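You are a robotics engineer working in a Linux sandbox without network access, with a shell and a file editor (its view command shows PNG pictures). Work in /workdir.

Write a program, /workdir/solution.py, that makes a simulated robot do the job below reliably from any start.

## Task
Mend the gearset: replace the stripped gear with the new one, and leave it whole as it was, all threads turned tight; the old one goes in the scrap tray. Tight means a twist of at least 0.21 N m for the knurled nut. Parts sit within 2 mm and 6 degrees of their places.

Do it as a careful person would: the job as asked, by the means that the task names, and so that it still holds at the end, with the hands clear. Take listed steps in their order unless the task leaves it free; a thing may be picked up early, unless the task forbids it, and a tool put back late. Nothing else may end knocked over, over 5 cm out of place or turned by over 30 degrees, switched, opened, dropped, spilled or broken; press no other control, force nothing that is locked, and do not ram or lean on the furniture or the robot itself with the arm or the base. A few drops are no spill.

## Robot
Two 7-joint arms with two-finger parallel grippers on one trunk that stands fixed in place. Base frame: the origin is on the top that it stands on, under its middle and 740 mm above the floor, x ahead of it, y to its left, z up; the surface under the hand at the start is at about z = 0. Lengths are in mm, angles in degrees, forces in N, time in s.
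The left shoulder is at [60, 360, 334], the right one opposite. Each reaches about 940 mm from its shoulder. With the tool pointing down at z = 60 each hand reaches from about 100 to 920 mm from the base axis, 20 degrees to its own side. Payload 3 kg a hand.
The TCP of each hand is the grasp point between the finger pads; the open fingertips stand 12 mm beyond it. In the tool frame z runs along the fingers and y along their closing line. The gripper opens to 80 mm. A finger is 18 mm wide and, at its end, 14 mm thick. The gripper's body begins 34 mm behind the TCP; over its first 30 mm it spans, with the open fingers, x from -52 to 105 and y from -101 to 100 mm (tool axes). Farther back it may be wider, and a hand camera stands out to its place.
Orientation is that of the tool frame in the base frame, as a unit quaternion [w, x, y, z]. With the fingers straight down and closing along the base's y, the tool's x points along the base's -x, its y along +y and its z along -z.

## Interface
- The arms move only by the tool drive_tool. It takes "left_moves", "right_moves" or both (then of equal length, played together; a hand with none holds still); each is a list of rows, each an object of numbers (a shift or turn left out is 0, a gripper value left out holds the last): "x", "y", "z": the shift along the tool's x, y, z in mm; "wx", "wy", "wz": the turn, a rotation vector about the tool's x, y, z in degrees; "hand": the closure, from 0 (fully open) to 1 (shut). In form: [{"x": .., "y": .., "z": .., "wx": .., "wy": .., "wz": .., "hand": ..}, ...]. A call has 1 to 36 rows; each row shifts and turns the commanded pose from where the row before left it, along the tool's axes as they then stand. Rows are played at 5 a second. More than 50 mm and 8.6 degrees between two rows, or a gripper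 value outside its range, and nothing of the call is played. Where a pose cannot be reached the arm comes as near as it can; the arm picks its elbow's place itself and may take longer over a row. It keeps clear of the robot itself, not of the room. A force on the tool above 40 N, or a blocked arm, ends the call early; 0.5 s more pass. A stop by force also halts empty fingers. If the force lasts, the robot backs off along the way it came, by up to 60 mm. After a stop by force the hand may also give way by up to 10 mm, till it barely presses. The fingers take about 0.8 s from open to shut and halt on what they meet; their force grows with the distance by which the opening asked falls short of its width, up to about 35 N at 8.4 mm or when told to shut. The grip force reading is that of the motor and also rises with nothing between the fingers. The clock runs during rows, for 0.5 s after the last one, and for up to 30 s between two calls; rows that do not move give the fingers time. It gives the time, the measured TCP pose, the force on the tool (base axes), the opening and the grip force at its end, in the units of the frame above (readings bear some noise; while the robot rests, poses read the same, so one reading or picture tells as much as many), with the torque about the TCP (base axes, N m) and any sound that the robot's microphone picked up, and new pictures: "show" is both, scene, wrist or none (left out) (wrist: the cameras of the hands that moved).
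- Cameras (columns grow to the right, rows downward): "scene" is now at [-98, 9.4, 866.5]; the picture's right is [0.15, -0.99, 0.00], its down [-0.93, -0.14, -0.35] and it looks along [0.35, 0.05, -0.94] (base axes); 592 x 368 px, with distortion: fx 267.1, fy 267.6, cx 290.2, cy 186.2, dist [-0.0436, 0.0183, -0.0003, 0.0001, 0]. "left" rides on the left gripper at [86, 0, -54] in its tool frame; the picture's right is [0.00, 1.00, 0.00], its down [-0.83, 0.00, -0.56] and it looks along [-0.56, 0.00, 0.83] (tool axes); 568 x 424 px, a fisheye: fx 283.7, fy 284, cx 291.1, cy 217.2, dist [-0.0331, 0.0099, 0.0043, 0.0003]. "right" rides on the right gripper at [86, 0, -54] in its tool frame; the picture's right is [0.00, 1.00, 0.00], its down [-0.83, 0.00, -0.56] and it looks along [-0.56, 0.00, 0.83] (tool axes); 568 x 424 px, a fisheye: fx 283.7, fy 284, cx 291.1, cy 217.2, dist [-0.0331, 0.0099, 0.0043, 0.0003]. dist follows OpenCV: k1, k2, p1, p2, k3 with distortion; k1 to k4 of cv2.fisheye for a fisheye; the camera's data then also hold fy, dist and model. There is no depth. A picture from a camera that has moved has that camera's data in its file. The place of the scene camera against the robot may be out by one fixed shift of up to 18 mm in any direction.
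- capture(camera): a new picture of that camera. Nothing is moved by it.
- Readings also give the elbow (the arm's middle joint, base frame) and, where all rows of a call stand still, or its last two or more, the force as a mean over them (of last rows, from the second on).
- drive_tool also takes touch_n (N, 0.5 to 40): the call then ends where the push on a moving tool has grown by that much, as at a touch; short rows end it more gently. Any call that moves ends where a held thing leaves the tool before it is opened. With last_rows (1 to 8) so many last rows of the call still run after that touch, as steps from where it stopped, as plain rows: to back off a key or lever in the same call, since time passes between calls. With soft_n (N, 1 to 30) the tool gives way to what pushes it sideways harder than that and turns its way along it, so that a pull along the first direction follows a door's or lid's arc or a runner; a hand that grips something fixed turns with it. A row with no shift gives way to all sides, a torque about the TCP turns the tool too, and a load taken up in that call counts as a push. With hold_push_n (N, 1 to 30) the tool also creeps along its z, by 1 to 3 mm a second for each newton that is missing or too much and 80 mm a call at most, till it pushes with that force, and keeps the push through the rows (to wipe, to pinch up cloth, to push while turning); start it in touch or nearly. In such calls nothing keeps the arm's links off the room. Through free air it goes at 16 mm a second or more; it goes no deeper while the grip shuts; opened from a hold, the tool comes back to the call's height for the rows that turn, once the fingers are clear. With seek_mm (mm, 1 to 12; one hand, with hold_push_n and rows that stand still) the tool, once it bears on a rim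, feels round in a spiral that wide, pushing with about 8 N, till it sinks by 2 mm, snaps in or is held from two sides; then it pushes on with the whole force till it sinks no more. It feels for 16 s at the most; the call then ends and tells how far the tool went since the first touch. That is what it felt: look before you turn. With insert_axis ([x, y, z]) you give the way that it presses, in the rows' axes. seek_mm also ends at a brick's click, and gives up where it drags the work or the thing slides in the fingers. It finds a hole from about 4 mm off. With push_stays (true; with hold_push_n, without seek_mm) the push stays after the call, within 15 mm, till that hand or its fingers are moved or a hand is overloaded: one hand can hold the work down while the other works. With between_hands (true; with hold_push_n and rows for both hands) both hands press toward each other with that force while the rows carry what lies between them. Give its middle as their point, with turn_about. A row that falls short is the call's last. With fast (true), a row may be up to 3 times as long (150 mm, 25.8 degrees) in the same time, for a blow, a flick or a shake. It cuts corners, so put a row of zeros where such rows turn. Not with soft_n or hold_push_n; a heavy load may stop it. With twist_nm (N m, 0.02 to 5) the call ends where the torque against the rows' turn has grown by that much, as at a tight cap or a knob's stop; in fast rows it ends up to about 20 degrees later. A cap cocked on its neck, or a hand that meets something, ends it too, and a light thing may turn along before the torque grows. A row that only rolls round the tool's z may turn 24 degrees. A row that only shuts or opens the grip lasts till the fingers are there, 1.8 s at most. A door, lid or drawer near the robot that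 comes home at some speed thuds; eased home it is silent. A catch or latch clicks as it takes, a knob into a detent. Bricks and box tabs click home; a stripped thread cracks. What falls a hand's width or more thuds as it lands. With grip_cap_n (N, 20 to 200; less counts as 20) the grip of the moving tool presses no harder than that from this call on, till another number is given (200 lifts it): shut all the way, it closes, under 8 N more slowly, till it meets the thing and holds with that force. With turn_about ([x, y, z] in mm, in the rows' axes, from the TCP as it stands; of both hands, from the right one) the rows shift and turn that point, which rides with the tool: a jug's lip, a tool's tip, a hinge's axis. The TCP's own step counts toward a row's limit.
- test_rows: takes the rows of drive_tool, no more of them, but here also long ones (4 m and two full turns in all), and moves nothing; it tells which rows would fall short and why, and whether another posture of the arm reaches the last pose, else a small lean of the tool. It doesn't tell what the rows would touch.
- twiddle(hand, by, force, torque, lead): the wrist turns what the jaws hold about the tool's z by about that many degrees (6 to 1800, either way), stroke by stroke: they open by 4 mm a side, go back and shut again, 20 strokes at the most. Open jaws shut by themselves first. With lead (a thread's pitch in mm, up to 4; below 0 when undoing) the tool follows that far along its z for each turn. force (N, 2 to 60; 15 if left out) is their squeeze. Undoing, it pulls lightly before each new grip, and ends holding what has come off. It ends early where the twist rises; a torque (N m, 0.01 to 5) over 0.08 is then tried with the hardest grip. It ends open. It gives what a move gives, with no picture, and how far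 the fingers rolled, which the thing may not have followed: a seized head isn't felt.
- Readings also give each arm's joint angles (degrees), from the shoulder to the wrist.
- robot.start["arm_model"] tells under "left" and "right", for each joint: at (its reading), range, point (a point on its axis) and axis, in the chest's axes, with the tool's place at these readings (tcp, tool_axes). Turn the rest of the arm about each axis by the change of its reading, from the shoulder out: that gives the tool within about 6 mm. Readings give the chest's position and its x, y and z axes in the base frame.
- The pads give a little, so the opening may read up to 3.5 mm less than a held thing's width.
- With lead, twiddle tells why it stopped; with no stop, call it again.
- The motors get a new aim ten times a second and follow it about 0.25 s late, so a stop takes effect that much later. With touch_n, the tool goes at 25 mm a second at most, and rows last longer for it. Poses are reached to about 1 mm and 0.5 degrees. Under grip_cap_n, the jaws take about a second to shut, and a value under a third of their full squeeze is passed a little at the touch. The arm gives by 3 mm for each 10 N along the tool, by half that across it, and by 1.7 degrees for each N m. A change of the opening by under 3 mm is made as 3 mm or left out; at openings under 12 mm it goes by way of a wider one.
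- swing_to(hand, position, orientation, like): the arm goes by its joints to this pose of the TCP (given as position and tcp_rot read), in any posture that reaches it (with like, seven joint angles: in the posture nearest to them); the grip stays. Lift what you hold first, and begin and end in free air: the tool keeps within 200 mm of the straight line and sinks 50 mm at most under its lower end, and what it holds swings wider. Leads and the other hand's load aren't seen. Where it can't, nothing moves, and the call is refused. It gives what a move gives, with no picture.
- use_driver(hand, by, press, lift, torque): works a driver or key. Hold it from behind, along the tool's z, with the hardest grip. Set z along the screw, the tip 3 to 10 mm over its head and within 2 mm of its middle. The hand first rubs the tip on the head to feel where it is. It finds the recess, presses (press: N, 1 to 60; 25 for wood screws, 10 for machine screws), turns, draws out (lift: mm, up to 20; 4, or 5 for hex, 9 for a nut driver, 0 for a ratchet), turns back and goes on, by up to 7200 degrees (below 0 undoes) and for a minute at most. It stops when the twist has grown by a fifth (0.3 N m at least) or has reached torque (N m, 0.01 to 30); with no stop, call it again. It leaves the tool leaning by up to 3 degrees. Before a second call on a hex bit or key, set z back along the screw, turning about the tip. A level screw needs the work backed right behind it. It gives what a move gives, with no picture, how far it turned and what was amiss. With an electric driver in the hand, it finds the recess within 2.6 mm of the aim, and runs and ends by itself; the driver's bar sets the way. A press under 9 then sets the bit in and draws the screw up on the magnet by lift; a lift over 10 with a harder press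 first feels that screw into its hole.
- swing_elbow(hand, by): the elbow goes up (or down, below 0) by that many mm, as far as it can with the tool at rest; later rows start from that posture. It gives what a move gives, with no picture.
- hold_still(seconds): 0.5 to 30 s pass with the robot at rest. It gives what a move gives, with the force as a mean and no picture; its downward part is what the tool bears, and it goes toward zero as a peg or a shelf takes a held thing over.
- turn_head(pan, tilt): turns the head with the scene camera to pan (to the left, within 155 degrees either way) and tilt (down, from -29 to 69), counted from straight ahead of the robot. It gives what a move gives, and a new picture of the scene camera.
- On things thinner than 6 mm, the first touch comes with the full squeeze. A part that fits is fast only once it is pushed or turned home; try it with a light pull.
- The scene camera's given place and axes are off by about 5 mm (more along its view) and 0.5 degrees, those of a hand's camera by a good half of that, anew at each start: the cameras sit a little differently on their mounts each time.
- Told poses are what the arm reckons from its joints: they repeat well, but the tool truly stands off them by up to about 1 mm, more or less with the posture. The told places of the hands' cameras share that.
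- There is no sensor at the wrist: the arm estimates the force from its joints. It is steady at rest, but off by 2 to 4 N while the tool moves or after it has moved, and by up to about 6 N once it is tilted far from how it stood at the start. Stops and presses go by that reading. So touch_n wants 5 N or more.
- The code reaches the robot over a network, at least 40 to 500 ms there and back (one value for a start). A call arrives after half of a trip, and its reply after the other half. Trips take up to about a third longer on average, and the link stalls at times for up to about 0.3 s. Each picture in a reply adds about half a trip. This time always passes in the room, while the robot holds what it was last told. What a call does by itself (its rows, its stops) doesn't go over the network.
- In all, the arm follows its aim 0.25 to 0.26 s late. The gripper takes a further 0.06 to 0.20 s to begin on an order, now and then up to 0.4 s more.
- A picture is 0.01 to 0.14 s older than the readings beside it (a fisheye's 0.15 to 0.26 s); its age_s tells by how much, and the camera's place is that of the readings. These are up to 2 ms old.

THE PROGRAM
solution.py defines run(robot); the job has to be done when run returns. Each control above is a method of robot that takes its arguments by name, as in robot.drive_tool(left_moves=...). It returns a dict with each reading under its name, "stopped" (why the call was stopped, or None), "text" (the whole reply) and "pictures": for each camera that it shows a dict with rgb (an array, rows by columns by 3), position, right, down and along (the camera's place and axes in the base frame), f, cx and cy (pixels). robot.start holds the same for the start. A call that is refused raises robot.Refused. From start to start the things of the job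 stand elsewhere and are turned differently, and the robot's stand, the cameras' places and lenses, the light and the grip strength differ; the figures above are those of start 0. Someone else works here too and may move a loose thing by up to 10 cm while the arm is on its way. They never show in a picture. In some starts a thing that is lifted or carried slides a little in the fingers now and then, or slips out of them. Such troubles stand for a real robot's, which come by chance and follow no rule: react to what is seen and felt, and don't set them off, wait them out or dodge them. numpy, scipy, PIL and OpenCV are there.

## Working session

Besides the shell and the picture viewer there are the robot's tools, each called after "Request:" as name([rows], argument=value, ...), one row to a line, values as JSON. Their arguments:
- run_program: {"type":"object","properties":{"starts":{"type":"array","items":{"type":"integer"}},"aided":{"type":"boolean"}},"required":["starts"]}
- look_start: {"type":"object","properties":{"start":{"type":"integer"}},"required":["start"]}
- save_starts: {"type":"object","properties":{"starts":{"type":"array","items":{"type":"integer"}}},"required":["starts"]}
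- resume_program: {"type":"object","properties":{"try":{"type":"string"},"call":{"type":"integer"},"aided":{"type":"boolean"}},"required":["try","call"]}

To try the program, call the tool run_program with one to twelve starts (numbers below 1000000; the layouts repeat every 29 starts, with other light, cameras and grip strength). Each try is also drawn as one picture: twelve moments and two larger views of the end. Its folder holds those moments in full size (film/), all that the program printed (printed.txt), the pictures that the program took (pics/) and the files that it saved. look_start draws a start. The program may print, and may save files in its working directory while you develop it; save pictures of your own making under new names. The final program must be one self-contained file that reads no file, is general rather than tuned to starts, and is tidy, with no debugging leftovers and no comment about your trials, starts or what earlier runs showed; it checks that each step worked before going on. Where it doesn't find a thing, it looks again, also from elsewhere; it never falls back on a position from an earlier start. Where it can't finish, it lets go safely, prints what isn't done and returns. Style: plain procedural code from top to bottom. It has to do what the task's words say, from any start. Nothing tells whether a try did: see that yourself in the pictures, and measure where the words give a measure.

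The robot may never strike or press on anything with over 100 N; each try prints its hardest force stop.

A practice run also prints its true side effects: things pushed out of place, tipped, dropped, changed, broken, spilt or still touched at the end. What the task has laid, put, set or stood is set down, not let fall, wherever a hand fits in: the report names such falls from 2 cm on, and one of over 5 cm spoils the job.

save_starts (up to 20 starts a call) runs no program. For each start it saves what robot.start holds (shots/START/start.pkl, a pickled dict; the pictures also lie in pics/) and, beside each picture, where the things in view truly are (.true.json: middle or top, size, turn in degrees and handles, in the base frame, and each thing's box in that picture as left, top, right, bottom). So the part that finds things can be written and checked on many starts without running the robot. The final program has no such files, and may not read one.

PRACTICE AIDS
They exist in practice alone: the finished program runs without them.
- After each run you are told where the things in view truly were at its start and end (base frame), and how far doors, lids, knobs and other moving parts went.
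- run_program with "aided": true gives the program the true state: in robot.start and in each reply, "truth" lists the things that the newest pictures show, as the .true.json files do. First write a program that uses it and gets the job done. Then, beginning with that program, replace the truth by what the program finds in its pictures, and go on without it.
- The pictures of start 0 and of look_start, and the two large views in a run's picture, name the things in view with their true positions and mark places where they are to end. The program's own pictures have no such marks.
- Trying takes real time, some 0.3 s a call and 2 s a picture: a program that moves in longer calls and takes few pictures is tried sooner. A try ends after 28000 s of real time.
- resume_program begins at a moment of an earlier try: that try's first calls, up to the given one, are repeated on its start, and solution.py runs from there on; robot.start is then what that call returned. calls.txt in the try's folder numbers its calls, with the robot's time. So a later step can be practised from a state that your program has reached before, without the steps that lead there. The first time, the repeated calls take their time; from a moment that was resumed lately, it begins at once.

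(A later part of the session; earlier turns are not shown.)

View /workdir/dev/sheet0.png

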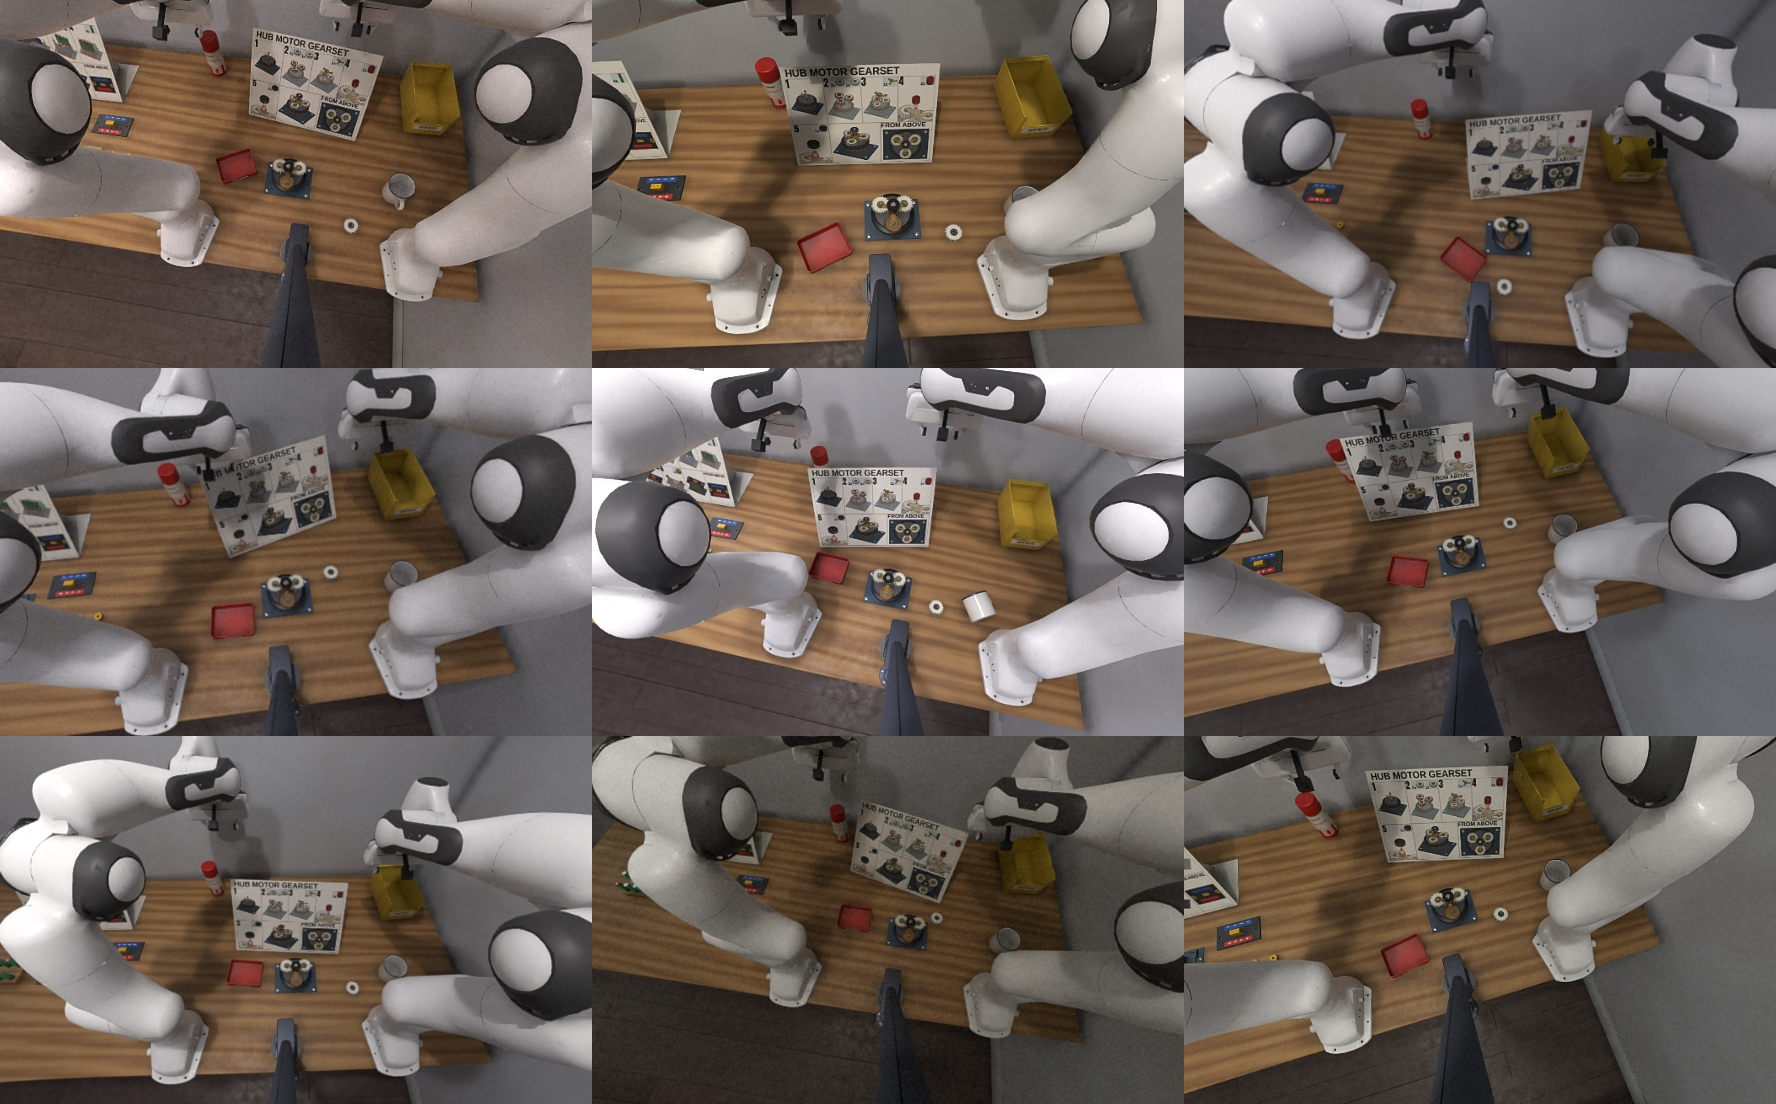

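View /workdir/dev/sheet1.png

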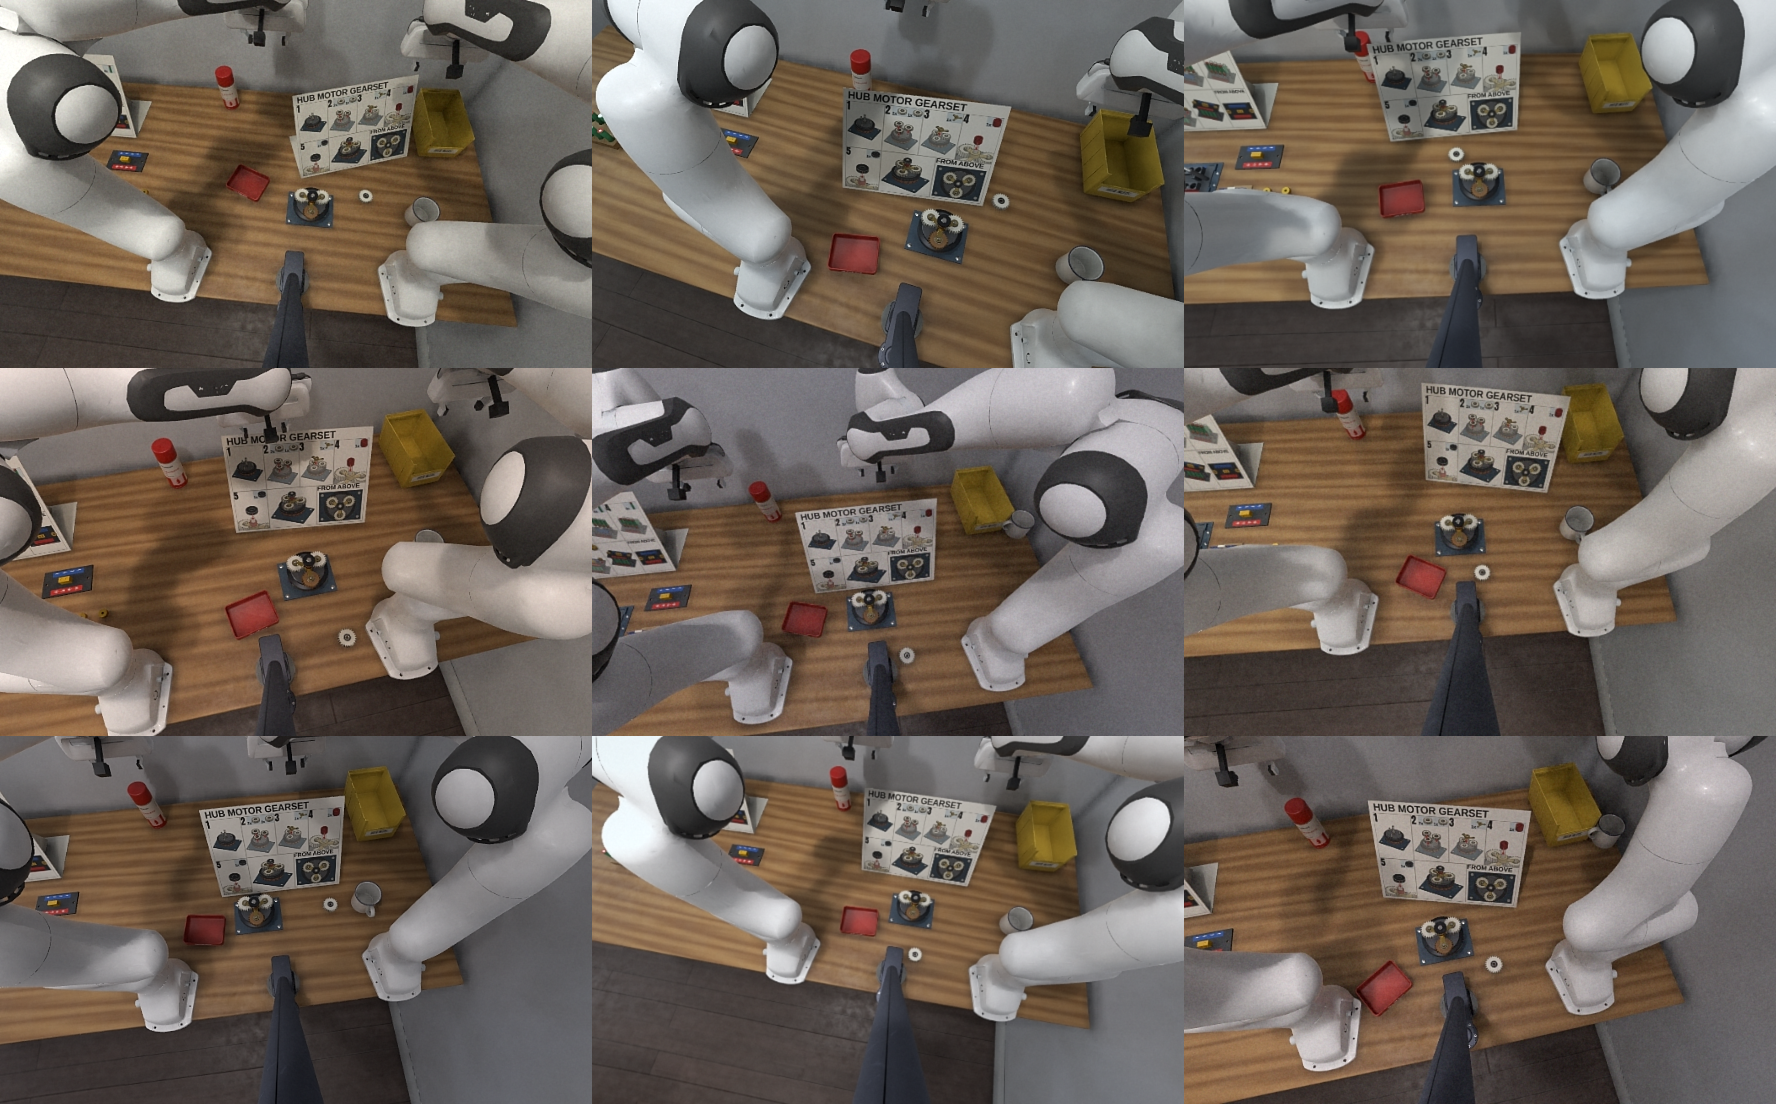

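View /workdir/dev/sheet2.png

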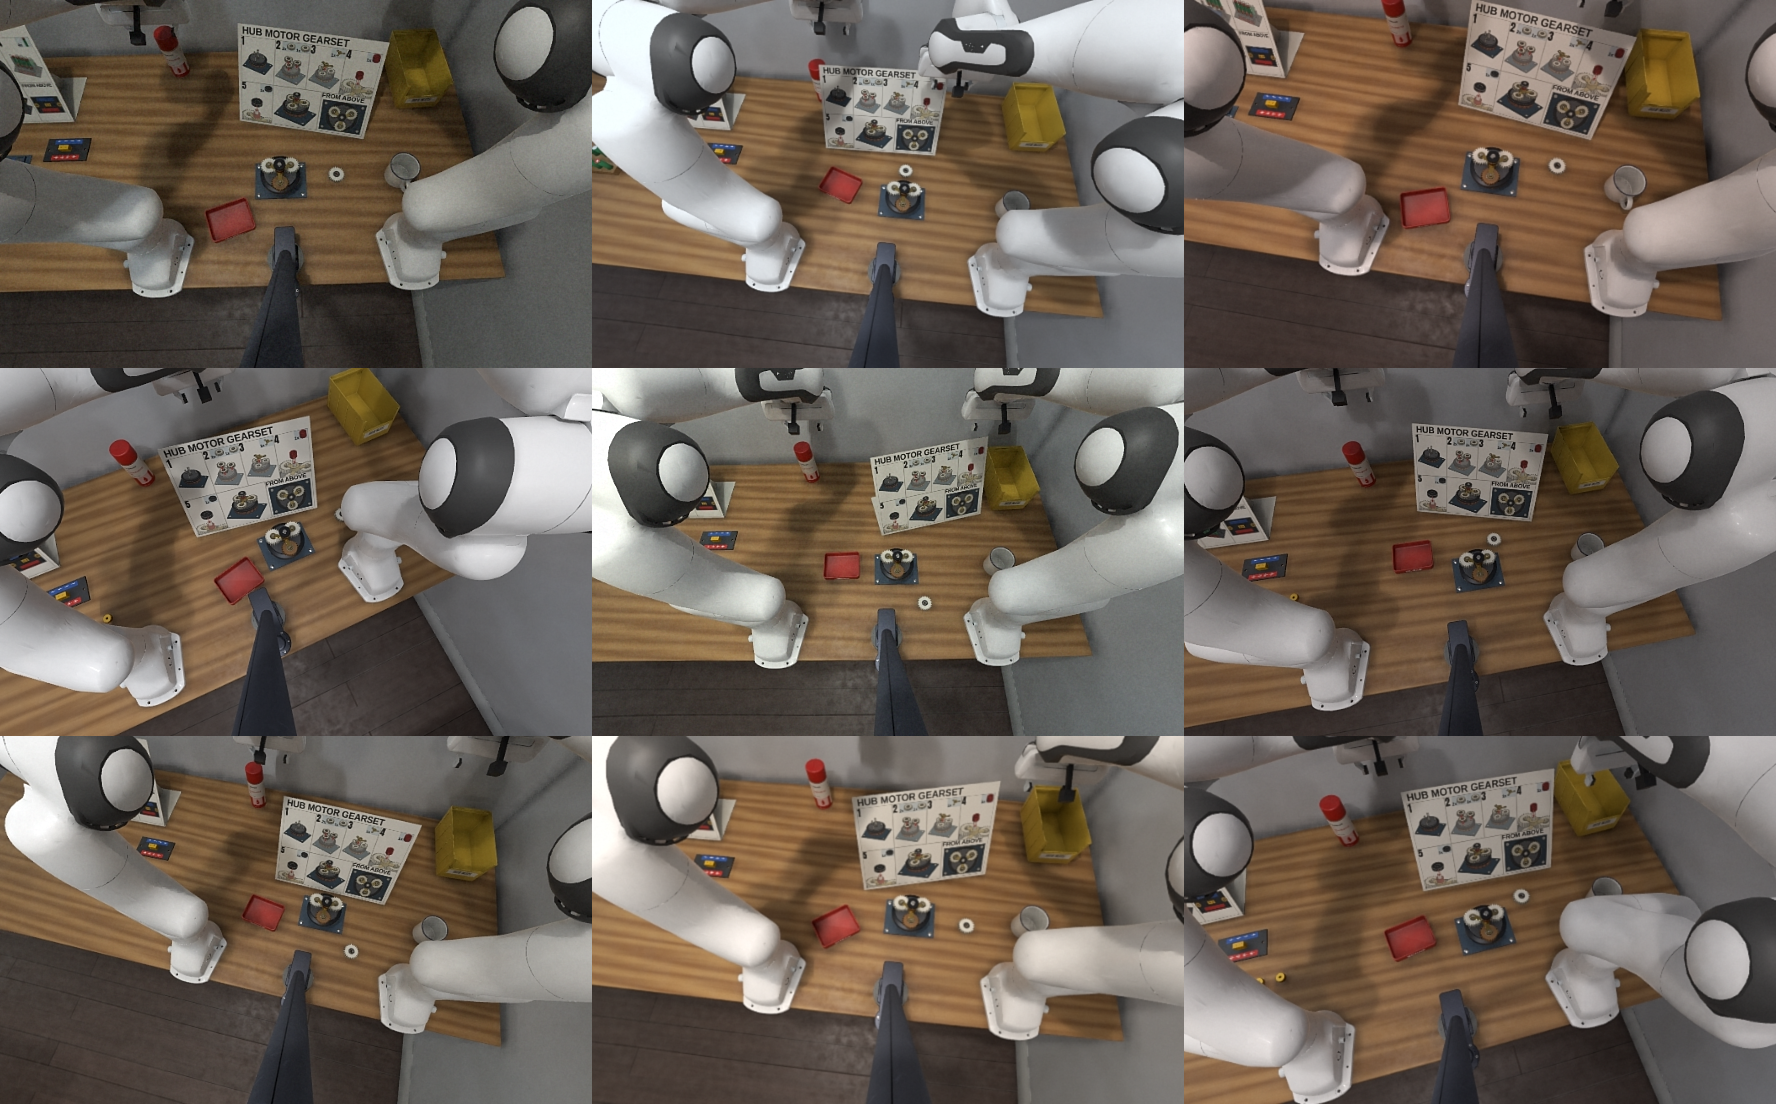

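```bash
cd /workdir; cat > dev/lib.py <<'E'
import numpy as np, cv2, pickle
from scipy.spatial.transform import Rotation as Rot

def rot_of(q):
    return Rot.from_quat([q[1],q[2],q[3],q[0]]).as_matrix()
def quat_of(R):
    x,y,z,w=Rot.from_matrix(R).as_quat(); return [float(w),float(x),float(y),float(z)]
def down(yaw, tilt=0):
    R0=np.diag([-1.,1,-1])
    return Rot.from_euler('z',yaw,degrees=True).as_matrix()@R0@Rot.from_euler('y',tilt,degrees=True).as_matrix()
class S: last=None
def pose(h):
    return np.array(S.last[h+'_position'],float), rot_of(S.last[h+'_tcp_rot'])
def rows_to(p0,R0,p1,R1,step=45,astep=8):
    rv=Rot.from_matrix(R0.T@R1).as_rotvec()
    n=int(max(1,np.ceil(np.linalg.norm(p1-p0)/step),np.ceil(np.degrees(np.linalg.norm(rv))/astep)))
    rows=[]
    for i in range(n):
        Ri=R0@Rot.from_rotvec(rv*i/n).as_matrix()
        d=Ri.T@(p1-p0)/n; w=np.degrees(rv)/n
        rows.append(dict(x=float(d[0]),y=float(d[1]),z=float(d[2]),wx=float(w[0]),wy=float(w[1]),wz=float(w[2])))
    return rows
def brief(r,h):
    return f"t={r['time_s']} p={r[h+'_position']} q={r[h+'_tcp_rot']} F={r[h+'_contact_force']} M={r[h+'_moment']} w={r[h+'_gripper_width']} g={r[h+'_grasp_force']} j={r[h+'_joint angles']} stop={r['stopped']}"
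def drive(robot,h,rows,**k):
    for i in range(0,len(rows),36):
        S.last=robot.drive_tool(**{h+'_moves':rows[i:i+36]},**k)
    print('  ',brief(S.last,h))
    return S.last
def go(robot,h,p,R=None,step=45,astep=8,hand=None,**k):
    p0,R0=pose(h)
    rows=rows_to(p0,R0,np.array(p,float),R0 if R is None else R,step,astep)
    if hand is not None: rows[0]['hand']=hand
    return drive(robot,h,rows,**k)
def truth(r,name):
    t=r['truth']
    if isinstance(t,dict): t=t.get('things',t)
    return [x for x in t if x['name']==name]
E
cat > dev/e1.py <<'E'
def run(robot):
    S.last=robot.start
    print(robot.start['truth'])
    c=np.array(truth(robot.start,'knurled nut')[0]['centre'])
    h='right'
    shots=[]
    def snap():
        r=robot.capture(camera=h); shots.append(r); 
        if len(shots)==1: print(r.keys(), r['text'])
    p,R=pose(h)
    go(robot,h,[c[0]+20,c[1],330],down(0))
    print(S.last['text'])
    snap()
    go(robot,h,[c[0]+20,c[1],330],down(0,-25));snap()
    go(robot,h,[c[0]+20,c[1],330],down(0,25));snap()
    go(robot,h,[c[0],c[1],200],down(0));snap()
    go(robot,h,[c[0],c[1],145],down(0));snap()
    go(robot,h,[c[0]+30,c[1],200],down(0,30));snap()
    go(robot,h,[c[0],c[1],200],down(45));snap()
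    go(robot,h,[c[0],c[1],200],down(90));snap()
    go(robot,h,[c[0],c[1],145],down(90));snap()
    go(robot,h,[c[0],c[1],250],down(90))
    go(robot,h,[c[0],c[1]-120,250],down(90))
    go(robot,h,[c[0],c[1]-100,130],down(90,-20));snap()
    go(robot,h,[c[0],c[1]-110,90],down(90,-25));snap()
    go(robot,h,[c[0],c[1]-120,250],down(90))
    pickle.dump(shots,open('e1.pkl','wb'))
E
cat dev/lib.py dev/e1.py > solution.py
```

```text
(no output)
```

Request:
run_program(starts=[3], aided=true)

```text
start 3: the program ran to its end; ended at 30 s after 25 calls; force stops 0; side effects: none; picture: runs/003_start3/film.png
truly, at the start (base frame, mm): new gear middle [312.0, -197.0, 7.0], turned 161.0 degrees; planet gear middle [263.0, -71.0, 72.0], turned -90.0 degrees; planet gear middle [263.0, -9.0, 72.0], turned -90.0 degrees; retainer plate middle [236.0, -40.0, 87.0], turned -90.0 degrees; spacer sleeve middle [245.0, -40.0, 103.0], turned -90.0 degrees; knurled nut middle [245.0, -40.0, 117.0], turned -90.0 degrees; stripped gear middle [209.0, -40.0, 72.0], turned -90.0 degrees; scrap top [186.0, 132.0, 4.0], turned -91.0 degrees; gear leaflet middle [565.0, -33.0, 133.0], turned -73.0 degrees; lid middle [690.0, 320.0, 153.0], turned -90.0 degrees; yellow parts bin middle [620.0, -510.0, 63.0], turned -87.0 degrees; lubricant can middle [690.0, 320.0, 81.0], turned -90.0 degrees; enamel mug middle [235.0, -410.0, 40.0], turned -177.0 degrees
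truly, at the end (base frame, mm): new gear middle [312.0, -197.0, 7.0], turned 161.0 degrees; planet gear middle [263.0, -71.0, 72.0], turned -90.0 degrees; planet gear middle [263.0, -9.0, 72.0], turned -90.0 degrees; retainer plate middle [236.0, -40.0, 87.0], turned -90.0 degrees; spacer sleeve middle [245.0, -40.0, 103.0], turned -90.0 degrees; knurled nut middle [245.0, -40.0, 117.0], turned -90.0 degrees; stripped gear middle [209.0, -40.0, 72.0], turned -90.0 degrees; scrap top [186.0, 132.0, 4.0], turned -91.0 degrees; gear leaflet middle [565.0, -33.0, 133.0], turned -73.0 degrees; lid middle [690.0, 320.0, 153.0], turned -90.0 degrees; enamel mug middle [235.0, -410.0, 40.0], turned -177.0 degrees; lubricant can middle [690.0, 320.0, 81.0], turned -90.0 degrees; scrap tray middle [186.0, 132.0, 14.0], turned -91.0 degrees

chest position: [0.0, 0.0, 334.0]
chest axes: [[1.0, 0.0, 0.0], [0.0, 1.0, 0.0], [0.0, 0.0, 1.0]]
head pan, tilt: [-6.8, 60.4]
dict_keys(['stopped', 'text', 'taken', 'truth', 'pictures']) taken
   t=4.8 p=[265.1, -40.1, 329.9] q=[0.216, 0.001, 0.976, -0.001] F=[2.0, 0.8, -2.7] M=[0.09, 0.22, -0.06] w=80.0 g=0.0 j=[22.2, -47.2, 42.8, 157.4, 12.0, 47.4, 51.0] stop=None
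   t=7.5 p=[264.8, -39.7, 330.0] q=[-0.217, -0.004, 0.976, -0.001] F=[0.9, -1.9, 0.7] M=[0.06, 0.0, -0.1] w=80.0 g=0.0 j=[23.1, -20.6, 23.2, 137.4, 25.1, 82.0, 35.1] stop=None
   t=9.6 p=[245.5, -39.6, 200.3] q=[-0.002, 0.003, 1.0, -0.001] F=[-0.3, -1.3, 1.7] M=[0.2, 0.07, -0.03] w=80.0 g=0.0 j=[24.6, -21.9, 38.5, 159.2, 21.2, 40.5, 44.8] stop=None
   t=11.3 p=[245.3, -40.3, 144.5] q=[0.002, -0.003, 1.0, 0.001] F=[0.4, 0.1, -1.7] M=[0.0, -0.04, -0.03] w=80.0 g=0.0 j=[20.4, -10.8, 43.1, 161.5, 16.0, 27.2, 48.4] stop=None
   t=13.6 p=[275.3, -39.7, 200.4] q=[-0.26, 0.003, 0.966, 0.001] F=[0.4, -1.1, 2.5] M=[0.06, -0.23, -0.15] w=80.0 g=0.0 j=[17.9, -4.4, 29.1, 143.1, 26.2, 65.0, 30.5] stop=None
   t=16.3 p=[244.2, -40.6, 200.1] q=[0.001, -0.387, 0.922, 0.0] F=[0.2, 2.5, 1.1] M=[-0.03, 0.01, 0.0] w=80.0 g=0.0 j=[28.6, -21.4, 34.4, 159.8, 18.7, 39.5, 1.0] stop=None
   t=18.8 p=[245.0, -39.7, 199.8] q=[0.001, -0.706, 0.708, 0.001] F=[-0.1, -0.7, 1.5] M=[0.15, -0.01, -0.15] w=80.0 g=0.0 j=[36.1, -19.6, 26.1, 159.9, 13.7, 38.5, -39.8] stop=None
   t=20.5 p=[245.2, -39.8, 145.0] q=[0.001, -0.705, 0.709, -0.001] F=[0.2, 0.9, 0.1] M=[-0.02, 0.04, -0.1] w=80.0 g=0.1 j=[33.5, -9.2, 28.6, 161.5, 9.7, 26.9, -36.4] stop=None
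   t=22.4 p=[245.2, -39.8, 249.8] q=[-0.001, 0.708, -0.706, -0.001] F=[1.4, -1.2, -0.5] M=[0.13, -0.01, -0.15] w=80.0 g=0.1 j=[35.7, -27.0, 25.3, 156.9, 15.1, 48.8, -41.6] stop=None
   t=23.8 p=[244.6, -159.8, 250.3] q=[0.0, 0.708, -0.706, 0.0] F=[0.5, -0.4, -0.2] M=[0.05, 0.22, -0.07] w=80.0 g=0.1 j=[35.1, -48.8, 14.3, 172.1, 12.9, 56.5, -52.8] stop=None
   t=26.3 p=[247.0, -147.8, 181.0] q=[0.067, -0.703, 0.705, 0.07] F=[1.5, 0.1, 0.8] M=[-0.03, 0.12, -0.06] w=80.0 g=0.0 j=[-15.0, -98.1, 77.5, 173.7, 89.6, 101.1, -96.5] stop=None
   t=27.8 p=[247.6, -146.7, 179.2] q=[0.067, -0.703, 0.704, 0.069] F=[-0.5, 0.0, 2.2] M=[0.0, -0.02, -0.02] w=80.0 g=0.1 j=[-15.3, -98.7, 78.2, 173.5, 90.5, 101.7, -96.6] stop=None
   t=29.5 p=[245.0, -160.9, 249.6] q=[0.002, -0.706, 0.708, 0.003] F=[-0.8, 0.3, 0.1] M=[0.02, 0.02, -0.14] w=80.0 g=0.0 j=[-16.7, -91.1, 61.4, 166.1, 62.8, 97.7, -94.2] stop=None
```

```bash
cd /workdir; ls -R runs/003_start3; head -c 5000 runs/003_start3/printed.txt; cat runs/003_start3/calls.txt | cut -c1-200 | head -30
cat > dev/sheet.py <<'E'
import sys,cv2,numpy as np
out=sys.argv[1]; cols=int(sys.argv[2]); sc=float(sys.argv[3]); fs=sys.argv[4:]
ims=[]
for f in fs:
    im=cv2.imread(f); im=cv2.resize(im,None,fx=sc,fy=sc,interpolation=cv2.INTER_CUBIC if sc>1 else cv2.INTER_AREA)
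    cv2.putText(im,'/'.join(f.split('/')[-3:]),(5,14),0,0.45,(0,255,255),1); ims.append(im)
H=max(i.shape[0] for i in ims);W=max(i.shape[1] for i in ims)
rows=(len(ims)+cols-1)//cols
S=np.zeros((H*rows,W*cols,3),np.uint8)
for k,i in enumerate(ims): S[k//cols*H:k//cols*H+i.shape[0],k%cols*W:k%cols*W+i.shape[1]]=i
cv2.imwrite(out,S)
E
python3 dev/sheet.py dev/a.png 3 1 $(ls runs/003_start3/pics/*right.png | tail -11)
```

```text
runs/003_start3:
calls.txt
e1.pkl
film
film.png
pics
printed.txt
solution.py

runs/003_start3/film:
00_0s.png
01_5s.png
02_5s.png
03_11s.png
04_11s.png
05_17s.png
06_17s.png
07_22s.png
08_22s.png
09_28s.png
10_28s.png
11_30s.png

runs/003_start3/pics:
000_left.json
000_left.png
000_right.json
000_right.png
000_scene.json
000_scene.png
002_right.json
002_right.png
004_right.json
004_right.png
007_right.json
007_right.png
009_right.json
009_right.png
012_right.json
012_right.png
014_right.json
014_right.png
016_right.json
016_right.png
019_right.json
019_right.png
021_right.json
021_right.png
026_right.json
026_right.png
029_right.json
029_right.png
[{'name': 'new gear', 'centre': [312.0, -197.0, 7.0], 'size': [52.0, 52.0, 14.0], 'yaw': 161.0, 'tilt': 0, 'foot_top_z': [0.0, 14.0]}, {'name': 'planet gear', 'centre': [263.0, -71.0, 72.0], 'size': [52.0, 52.0, 14.0], 'yaw': -90.0, 'tilt': 0, 'foot_top_z': [65.0, 79.0]}, {'name': 'planet gear', 'centre': [263.0, -9.0, 72.0], 'size': [52.0, 52.0, 14.0], 'yaw': -90.0, 'tilt': 0, 'foot_top_z': [65.0, 79.0]}, {'name': 'retainer plate', 'centre': [236.0, -40.0, 87.0], 'size': [80.0, 71.0, 15.0], 'yaw': -90.0, 'tilt': 0, 'foot_top_z': [80.0, 95.0]}, {'name': 'spacer sleeve', 'centre': [245.0, -40.0, 103.0], 'size': [21.0, 20.0, 16.0], 'yaw': -90.0, 'tilt': 0, 'foot_top_z': [95.0, 111.0]}, {'name': 'knurled nut',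 'centre': [245.0, -40.0, 117.0], 'size': [33.0, 33.0, 13.0], 'yaw': -90.0, 'tilt': 0, 'foot_top_z': [111.0, 124.0]}, {'name': 'stripped gear', 'centre': [209.0, -40.0, 72.0], 'size': [52.0, 52.0, 14.0], 'yaw': -90.0, 'tilt': 0, 'foot_top_z': [65.0, 79.0]}, {'name': 'scrap', 'top': [186.0, 132.0, 4.0], 'size': [124.0, 94.0], 'yaw': -91.0}, {'name': 'gear leaflet', 'centre': [565.0, -33.0, 133.0], 'size': [420.0, 193.0, 265.0], 'yaw': -73.0, 'tilt': 0, 'foot_top_z': [0.0, 265.0]}, {'name': 'lid', 'centre': [690.0, 320.0, 153.0], 'size': [66.0, 66.0, 46.0], 'yaw': -90.0, 'tilt': 0, 'foot_top_z': [130.0, 176.0]}, {'name': 'yellow parts bin', 'centre': [620.0, -510.0, 63.0], 'size': [150.0, 235.0, 125.0], 'yaw': -87.0, 'tilt': 0, 'foot_top_z': [0.0, 125.0], 'handles': [[506.0, -516.0, 65.0]]}, {'name': 'lubricant can', 'centre': [690.0, 320.0, 81.0], 'size': [66.0, 66.0, 162.0], 'yaw': -90.0, 'tilt': 0, 'foot_top_z': [0.0, 162.0]}, {'name': 'enamel mug', 'centre': [235.0, -410.0, 40.0], 'size': [118.0, 86.0, 80.0], 'yaw': -177.0, 'tilt': 0, 'foot_top_z': [0.0, 80.0], 'handles': [[178.0, -413.0, 51.0]]}]
   t=2.7 p=[264.5, -40.8, 329.7] q=[0.0, 0.001, 1.0, 0.0] F=[0.1, -1.1, -0.9] M=[0.21, 0.0, -0.13] w=80.0 g=0.0 j=[23.4, -34.8, 31.2, 147.9, 19.1, 64.2, 41.3] stop=None
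time_s: 2.7
left_position: [507.9, 116.5, 328.2]
left_tcp_rot: [0.0, 0.0, 1.0, 0.0]
left_contact_force: [-0.3, 0.5, 0.0]
left_moment: [-0.11, -0.14, -0.01]
left_gripper_width: 80.0
left_grasp_force: 0.0
left_joint angles: [20.5, -6.2, 7.9, 126.3, 1.0, 59.8, 27.8]
left_elbow: [100.0, 333.1, 657.1]
right_position: [264.5, -40.8, 329.7]
right_tcp_rot: [0.0, 0.001, 1.0, 0.0]
right_contact_force: [0.1, -1.1, -0.9]
right_moment: [0.21, 0.0, -0.13]
right_gripper_width: 80.0
right_grasp_force: 0.0
right_joint angles: [23.4, -34.8, 31.2, 147.9, 19.1, 64.2, 41.3]
right_elbow: [-69.0, -369.0, 634.0]
right joints allow a turn about the tool's z of: [110.0, -320.0]
chest position: [0.0, 0.0, 334.0]
chest axes: [[1.0, 0.0, 0.0], [0.0, 1.0, 0.0], [0.0, 0.0, 1.0]]
head pan, tilt: [-6.8, 60.4]
dict_keys(['stopped', 'text', 'taken', 'truth', 'pictures']) taken
   t=4.8 p=[265.1, -40.1, 329.9] q=[0.216, 0.001, 0.976, -0.001] F=[2.0, 0.8, -2.7] M=[0.09, 0.22, -0.06] w=80.0 g=0.0 j=[22.2, -47.2, 42.8, 157.4, 12.0, 47.4, 51.0] stop=None
   t=7.5 p=[264.8, -39.7, 330.0] q=[-0.217, -0.004, 0.976, -0.001] F=[0.9, -1.9, 0.7] M=[0.06, 0.0, -0.1] w=80.0 g=0.0 j=[23.1, -20.6, 23.2, 137.4, 25.1, 82.0, 35.1] stop=None
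   t=9.6 p=[245.5, -39.6, 200.3] q=[-0.002, 0.003, 1.0, -0.001] F=[-0.3, -1.3, 1.7] M=[0.2, 0.07, -0.03] w=80.0 g=0.0 j=[24.6, -21.9, 38.5, 159.2, 21.2, 40.5, 44.8] stop=None
   t=11.3 p=[245.3, -40.3, 144.5] q=[0.002, -0.003, 1.0, 0.001] F=[0.4, 0.1, -1.7] M=[0.0, -0.04, -0.03] w=80.0 g=0.0 j=[20.4, -10.8, 43.1, 161.5, 16.0, 27.2, 48.4] stop=None
   t=13.6 p=[275.3, -39.7, 200.4] q=[-0.26, 0.003, 0.966, 0.001] F=[0.4, -1.1, 2.5] M=[0.06, -0.23, -0.15] w=80.0 g=0.0 j=[17.9, -4.4, 29.1, 143.1, 26.2, 65.0, 30.5] stop=None
   t=16.3 p=[244.2, -40.6, 200.1] q=[0.001, -0.387, 0.922, 0.0] F=[0.2, 2.5, 1.1] M=[-0.03, 0.01, 0.0] w=80.0 g=0.0 j=[28.6, -21.4, 34.4, 159.8, 18.7, 39.5, 1.0] stop=None
   t=18.8 p=[245.0, -39.7, 199.8] q=[0.001, -0.706, 0.708, 0.001] F=[-0.1, -0.7, 1.5] M=[0.15, -0.01, -0.15] w=80.0 g=0.0 j=[36.1, -19.6, 26.1, 159.9, 13.7, 38.5, -39.8] stop=None
   t=20.5 p=[245.2, -39.8, 145.0] q=[0.001, -0.705, 0.709, -0.001] F=[0.2, 0.9, 0.1] M=[-0.02, 0.04, -0.1] w=80.0 g=0.1 j=[33.5, -9.2, 28.6, 161.5, 9.7, 26.9, -36.4] stop=None
   t=22.4 p=[245.2, -39.8, 249.8] q=[-0.001, 0.708, -0.706, -0.001] F=[1.4, -1.2, -0.5] M=[0.13, -0.01, -0.15] w=80.0 g=0.1 j=[35.7, -27.0, 25.3, 156.9, 15.1, 48.8, -41.6] stop=None
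   t=23.8 p=[244.6, -159.8, 250.3] q=[0.0, 0.708, -0.706, 0.0] F=[0.5, -0.4, -0.2] M=[0.05, 0.22, -0.07] w=80.0 g=0.1 j=[35.1, -48.8, 14.3, 172.1, 12.9, 56.5, -52.8] stop=None
   t=26.3 p=[247.0, -147.8, 181.0] q=[0.067, -0.703, 0.705, 0.07] F=[1.5, 0.1, 0.8] M=[-0.03, 0.12, -0.06] w=80.0 g=0.0 j=[-15.0, -98.1, 77.5, 173.7, 89.6, 101.1, -96.5] stop=None
   t=27.8 p=[247.6, -146.7, 179.2] q=[0.067, -0.703, 0.704, 0.069] F=[-0.5, 0.0, 2.2] M=[0.0, -0.02, -0.02] w=80.0 g=0.1 j=[-15.3, -98.7, 78.2, 173.5, 90.5, 101.7, -96.6] stop=None
   t=29.5 p=[245.01 2.7 s drive_tool
2 3.0 s capture
3 4.8 s drive_tool
4 5.1 s capture
5 7.5 s drive_tool
6 7.8 s capture
7 9.6 s drive_tool
8 9.9 s capture
9 11.3 s drive_tool
10 11.7 s capture
11 13.6 s drive_tool
12 13.9 s capture
13 16.3 s drive_tool
14 16.6 s capture
15 18.8 s drive_tool
16 19.1 s capture
17 20.5 s drive_tool
18 20.8 s capture
19 22.4 s drive_tool
20 23.8 s drive_tool
21 26.3 s drive_tool
22 26.6 s capture
23 27.8 s drive_tool
24 28.1 s capture
25 29.5 s drive_tool
```

View /workdir/dev/a.png

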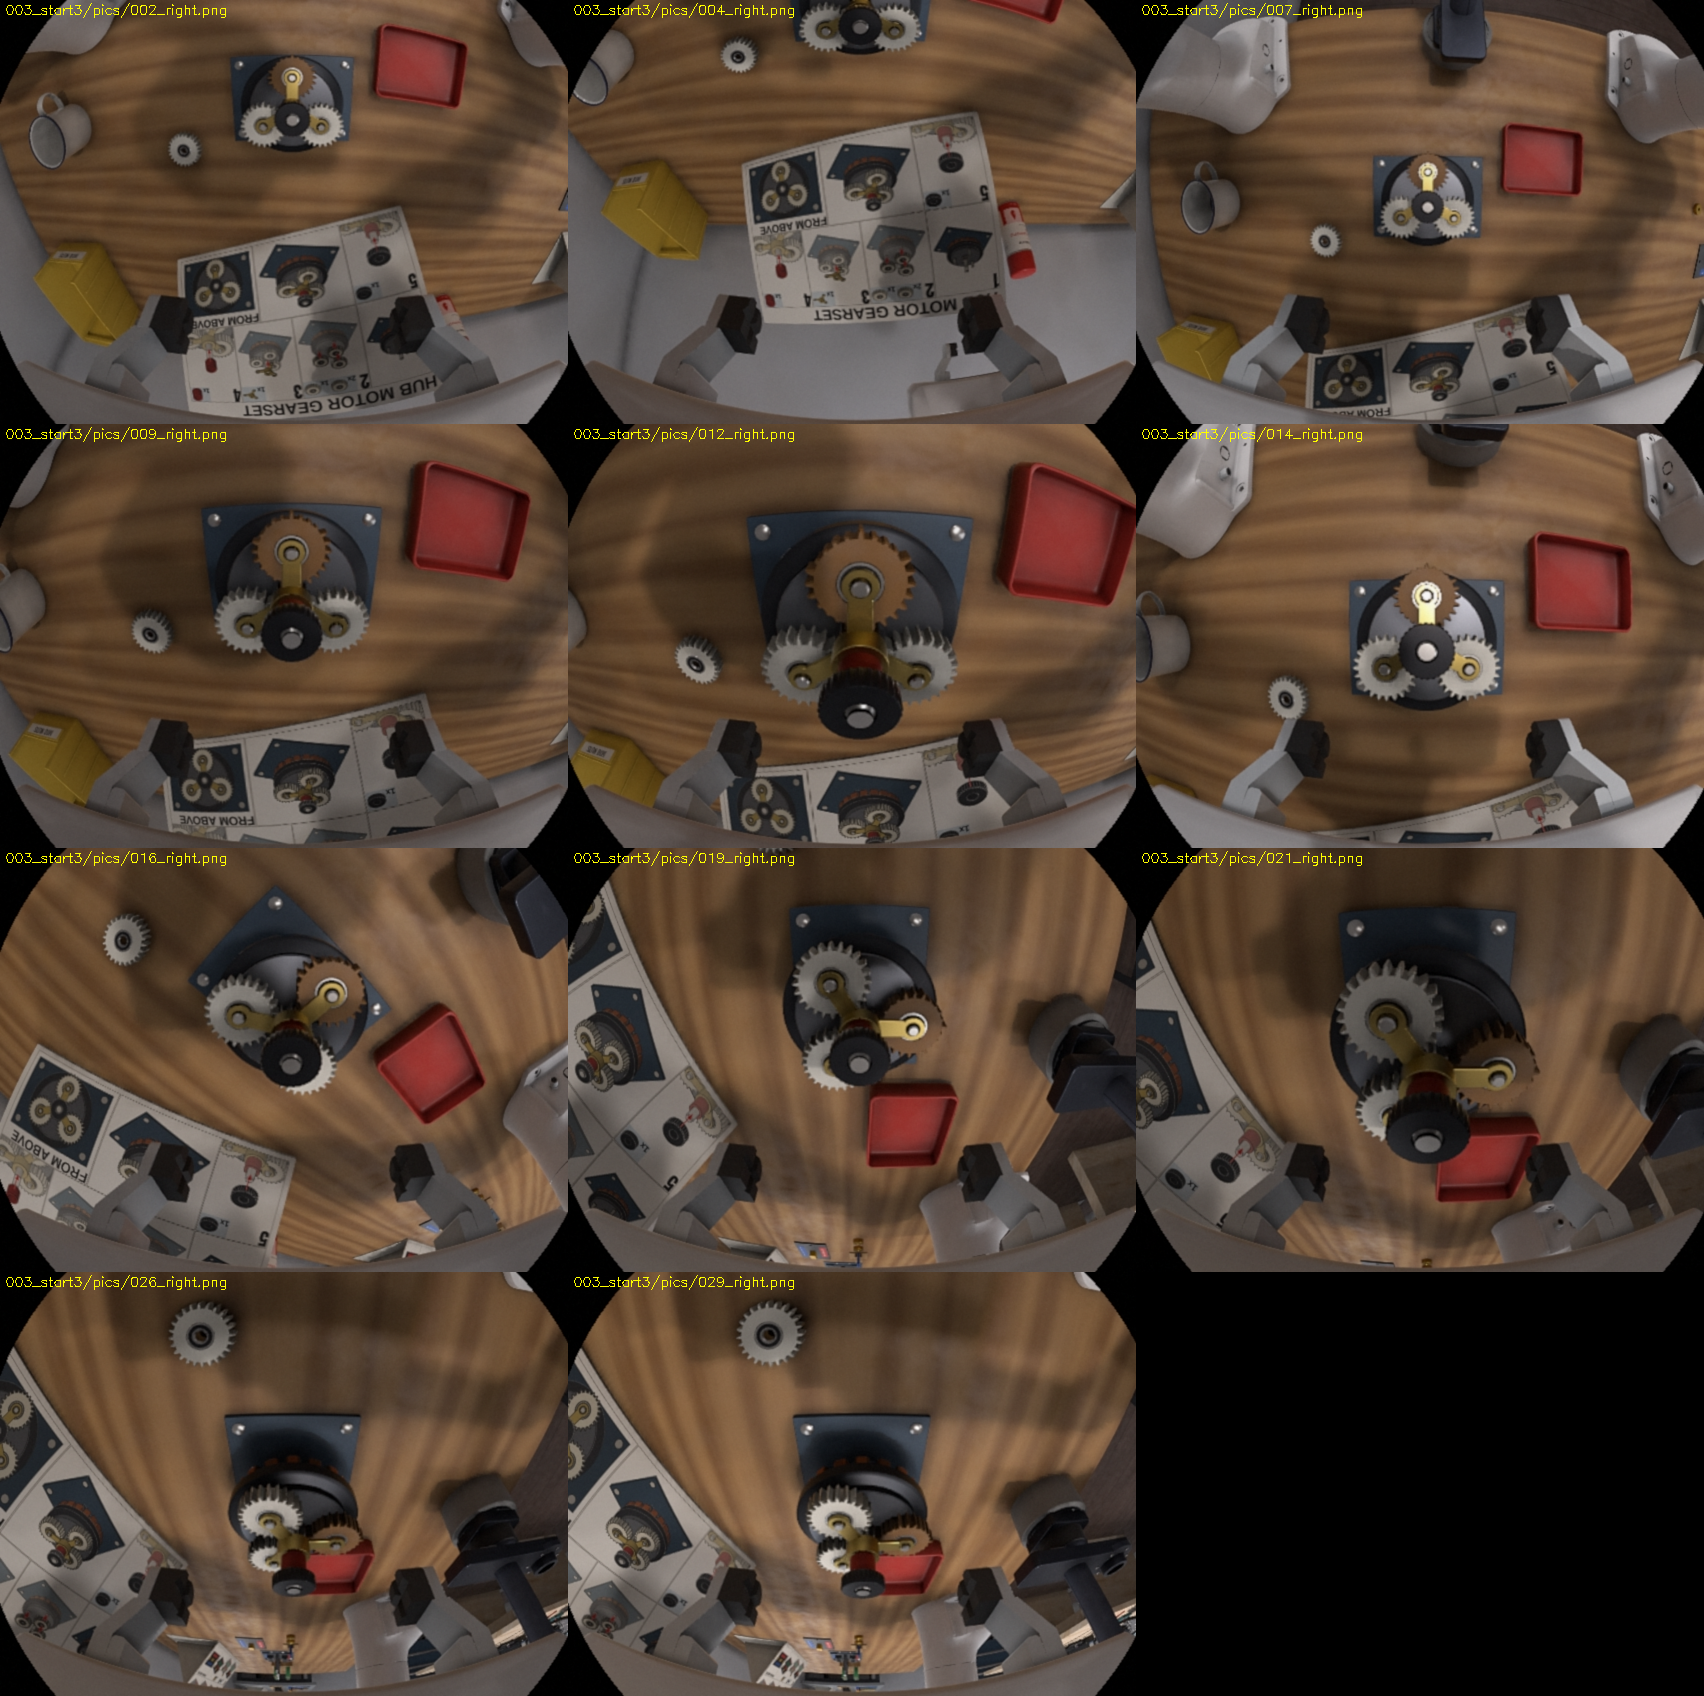

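View /workdir/runs/003_start3/film.png

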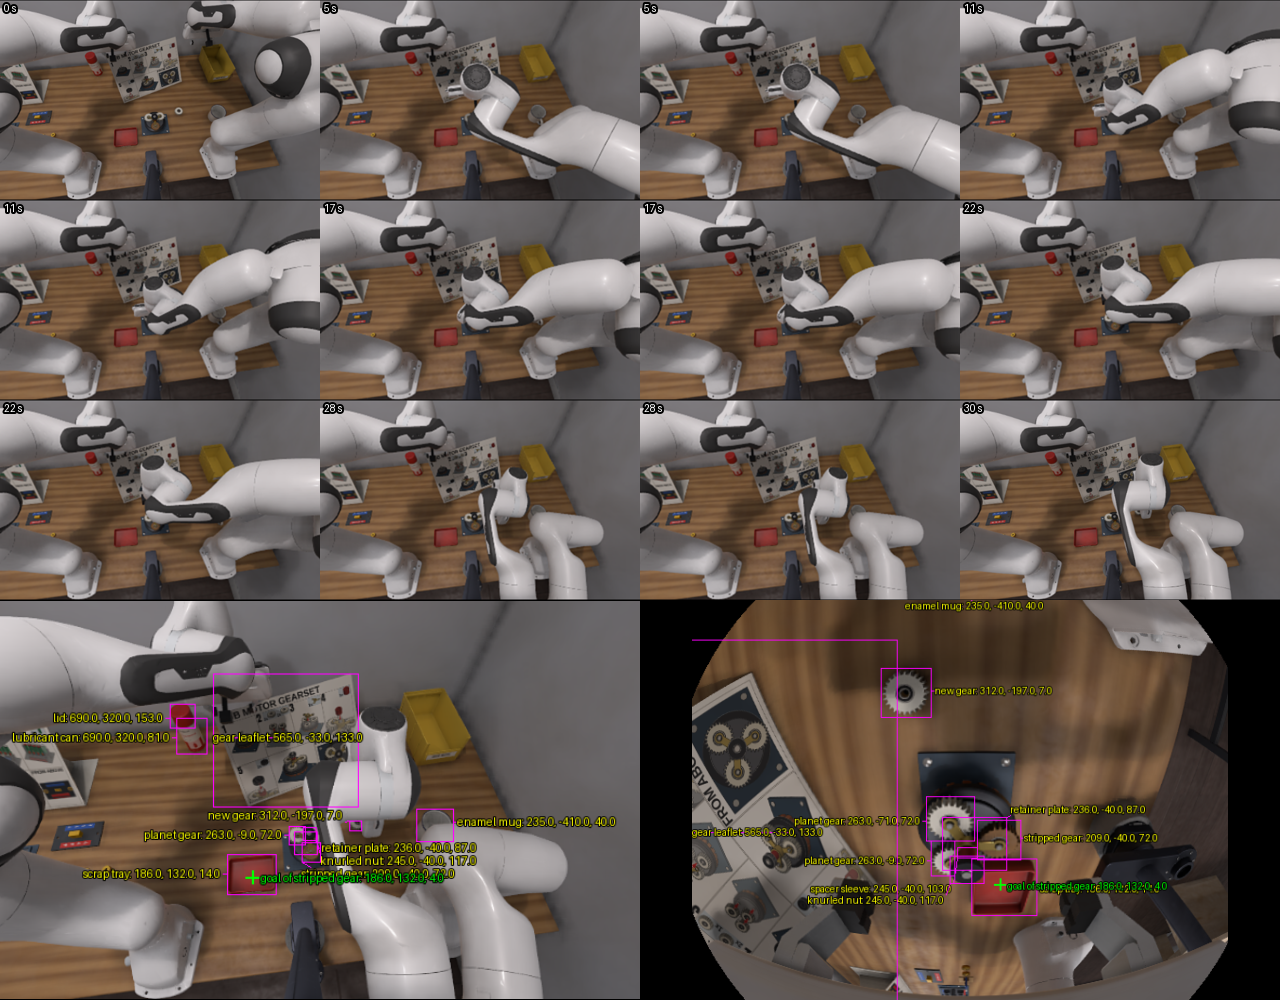

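```bash
cd /workdir; python3 -c "
import cv2,numpy as np
P='runs/003_start3/pics/'
def c(f,x0,y0,x1,y1,s,rot=False):
    im=cv2.imread(P+f)[y0:y1,x0:x1]
    im=(255*(im/255.)**0.7).astype(np.uint8)
    if rot: im=im[::-1,::-1]
    return cv2.resize(im,None,fx=s,fy=s,interpolation=cv2.INTER_CUBIC)
cv2.imwrite('dev/a.png',np.hstack([c('012_right.png',180,85,405,325,4),c('021_right.png',185,85,410,325,4)]))
im=cv2.imread('shots/0/pics/000_right.png')[0:240,100:568][::-1,::-1]
cv2.imwrite('dev/b.png',cv2.resize((255*(im/255.)**0.7).astype(np.uint8),None,fx=3,fy=3,interpolation=cv2.INTER_CUBIC))
"
```

```text
(no output)
```

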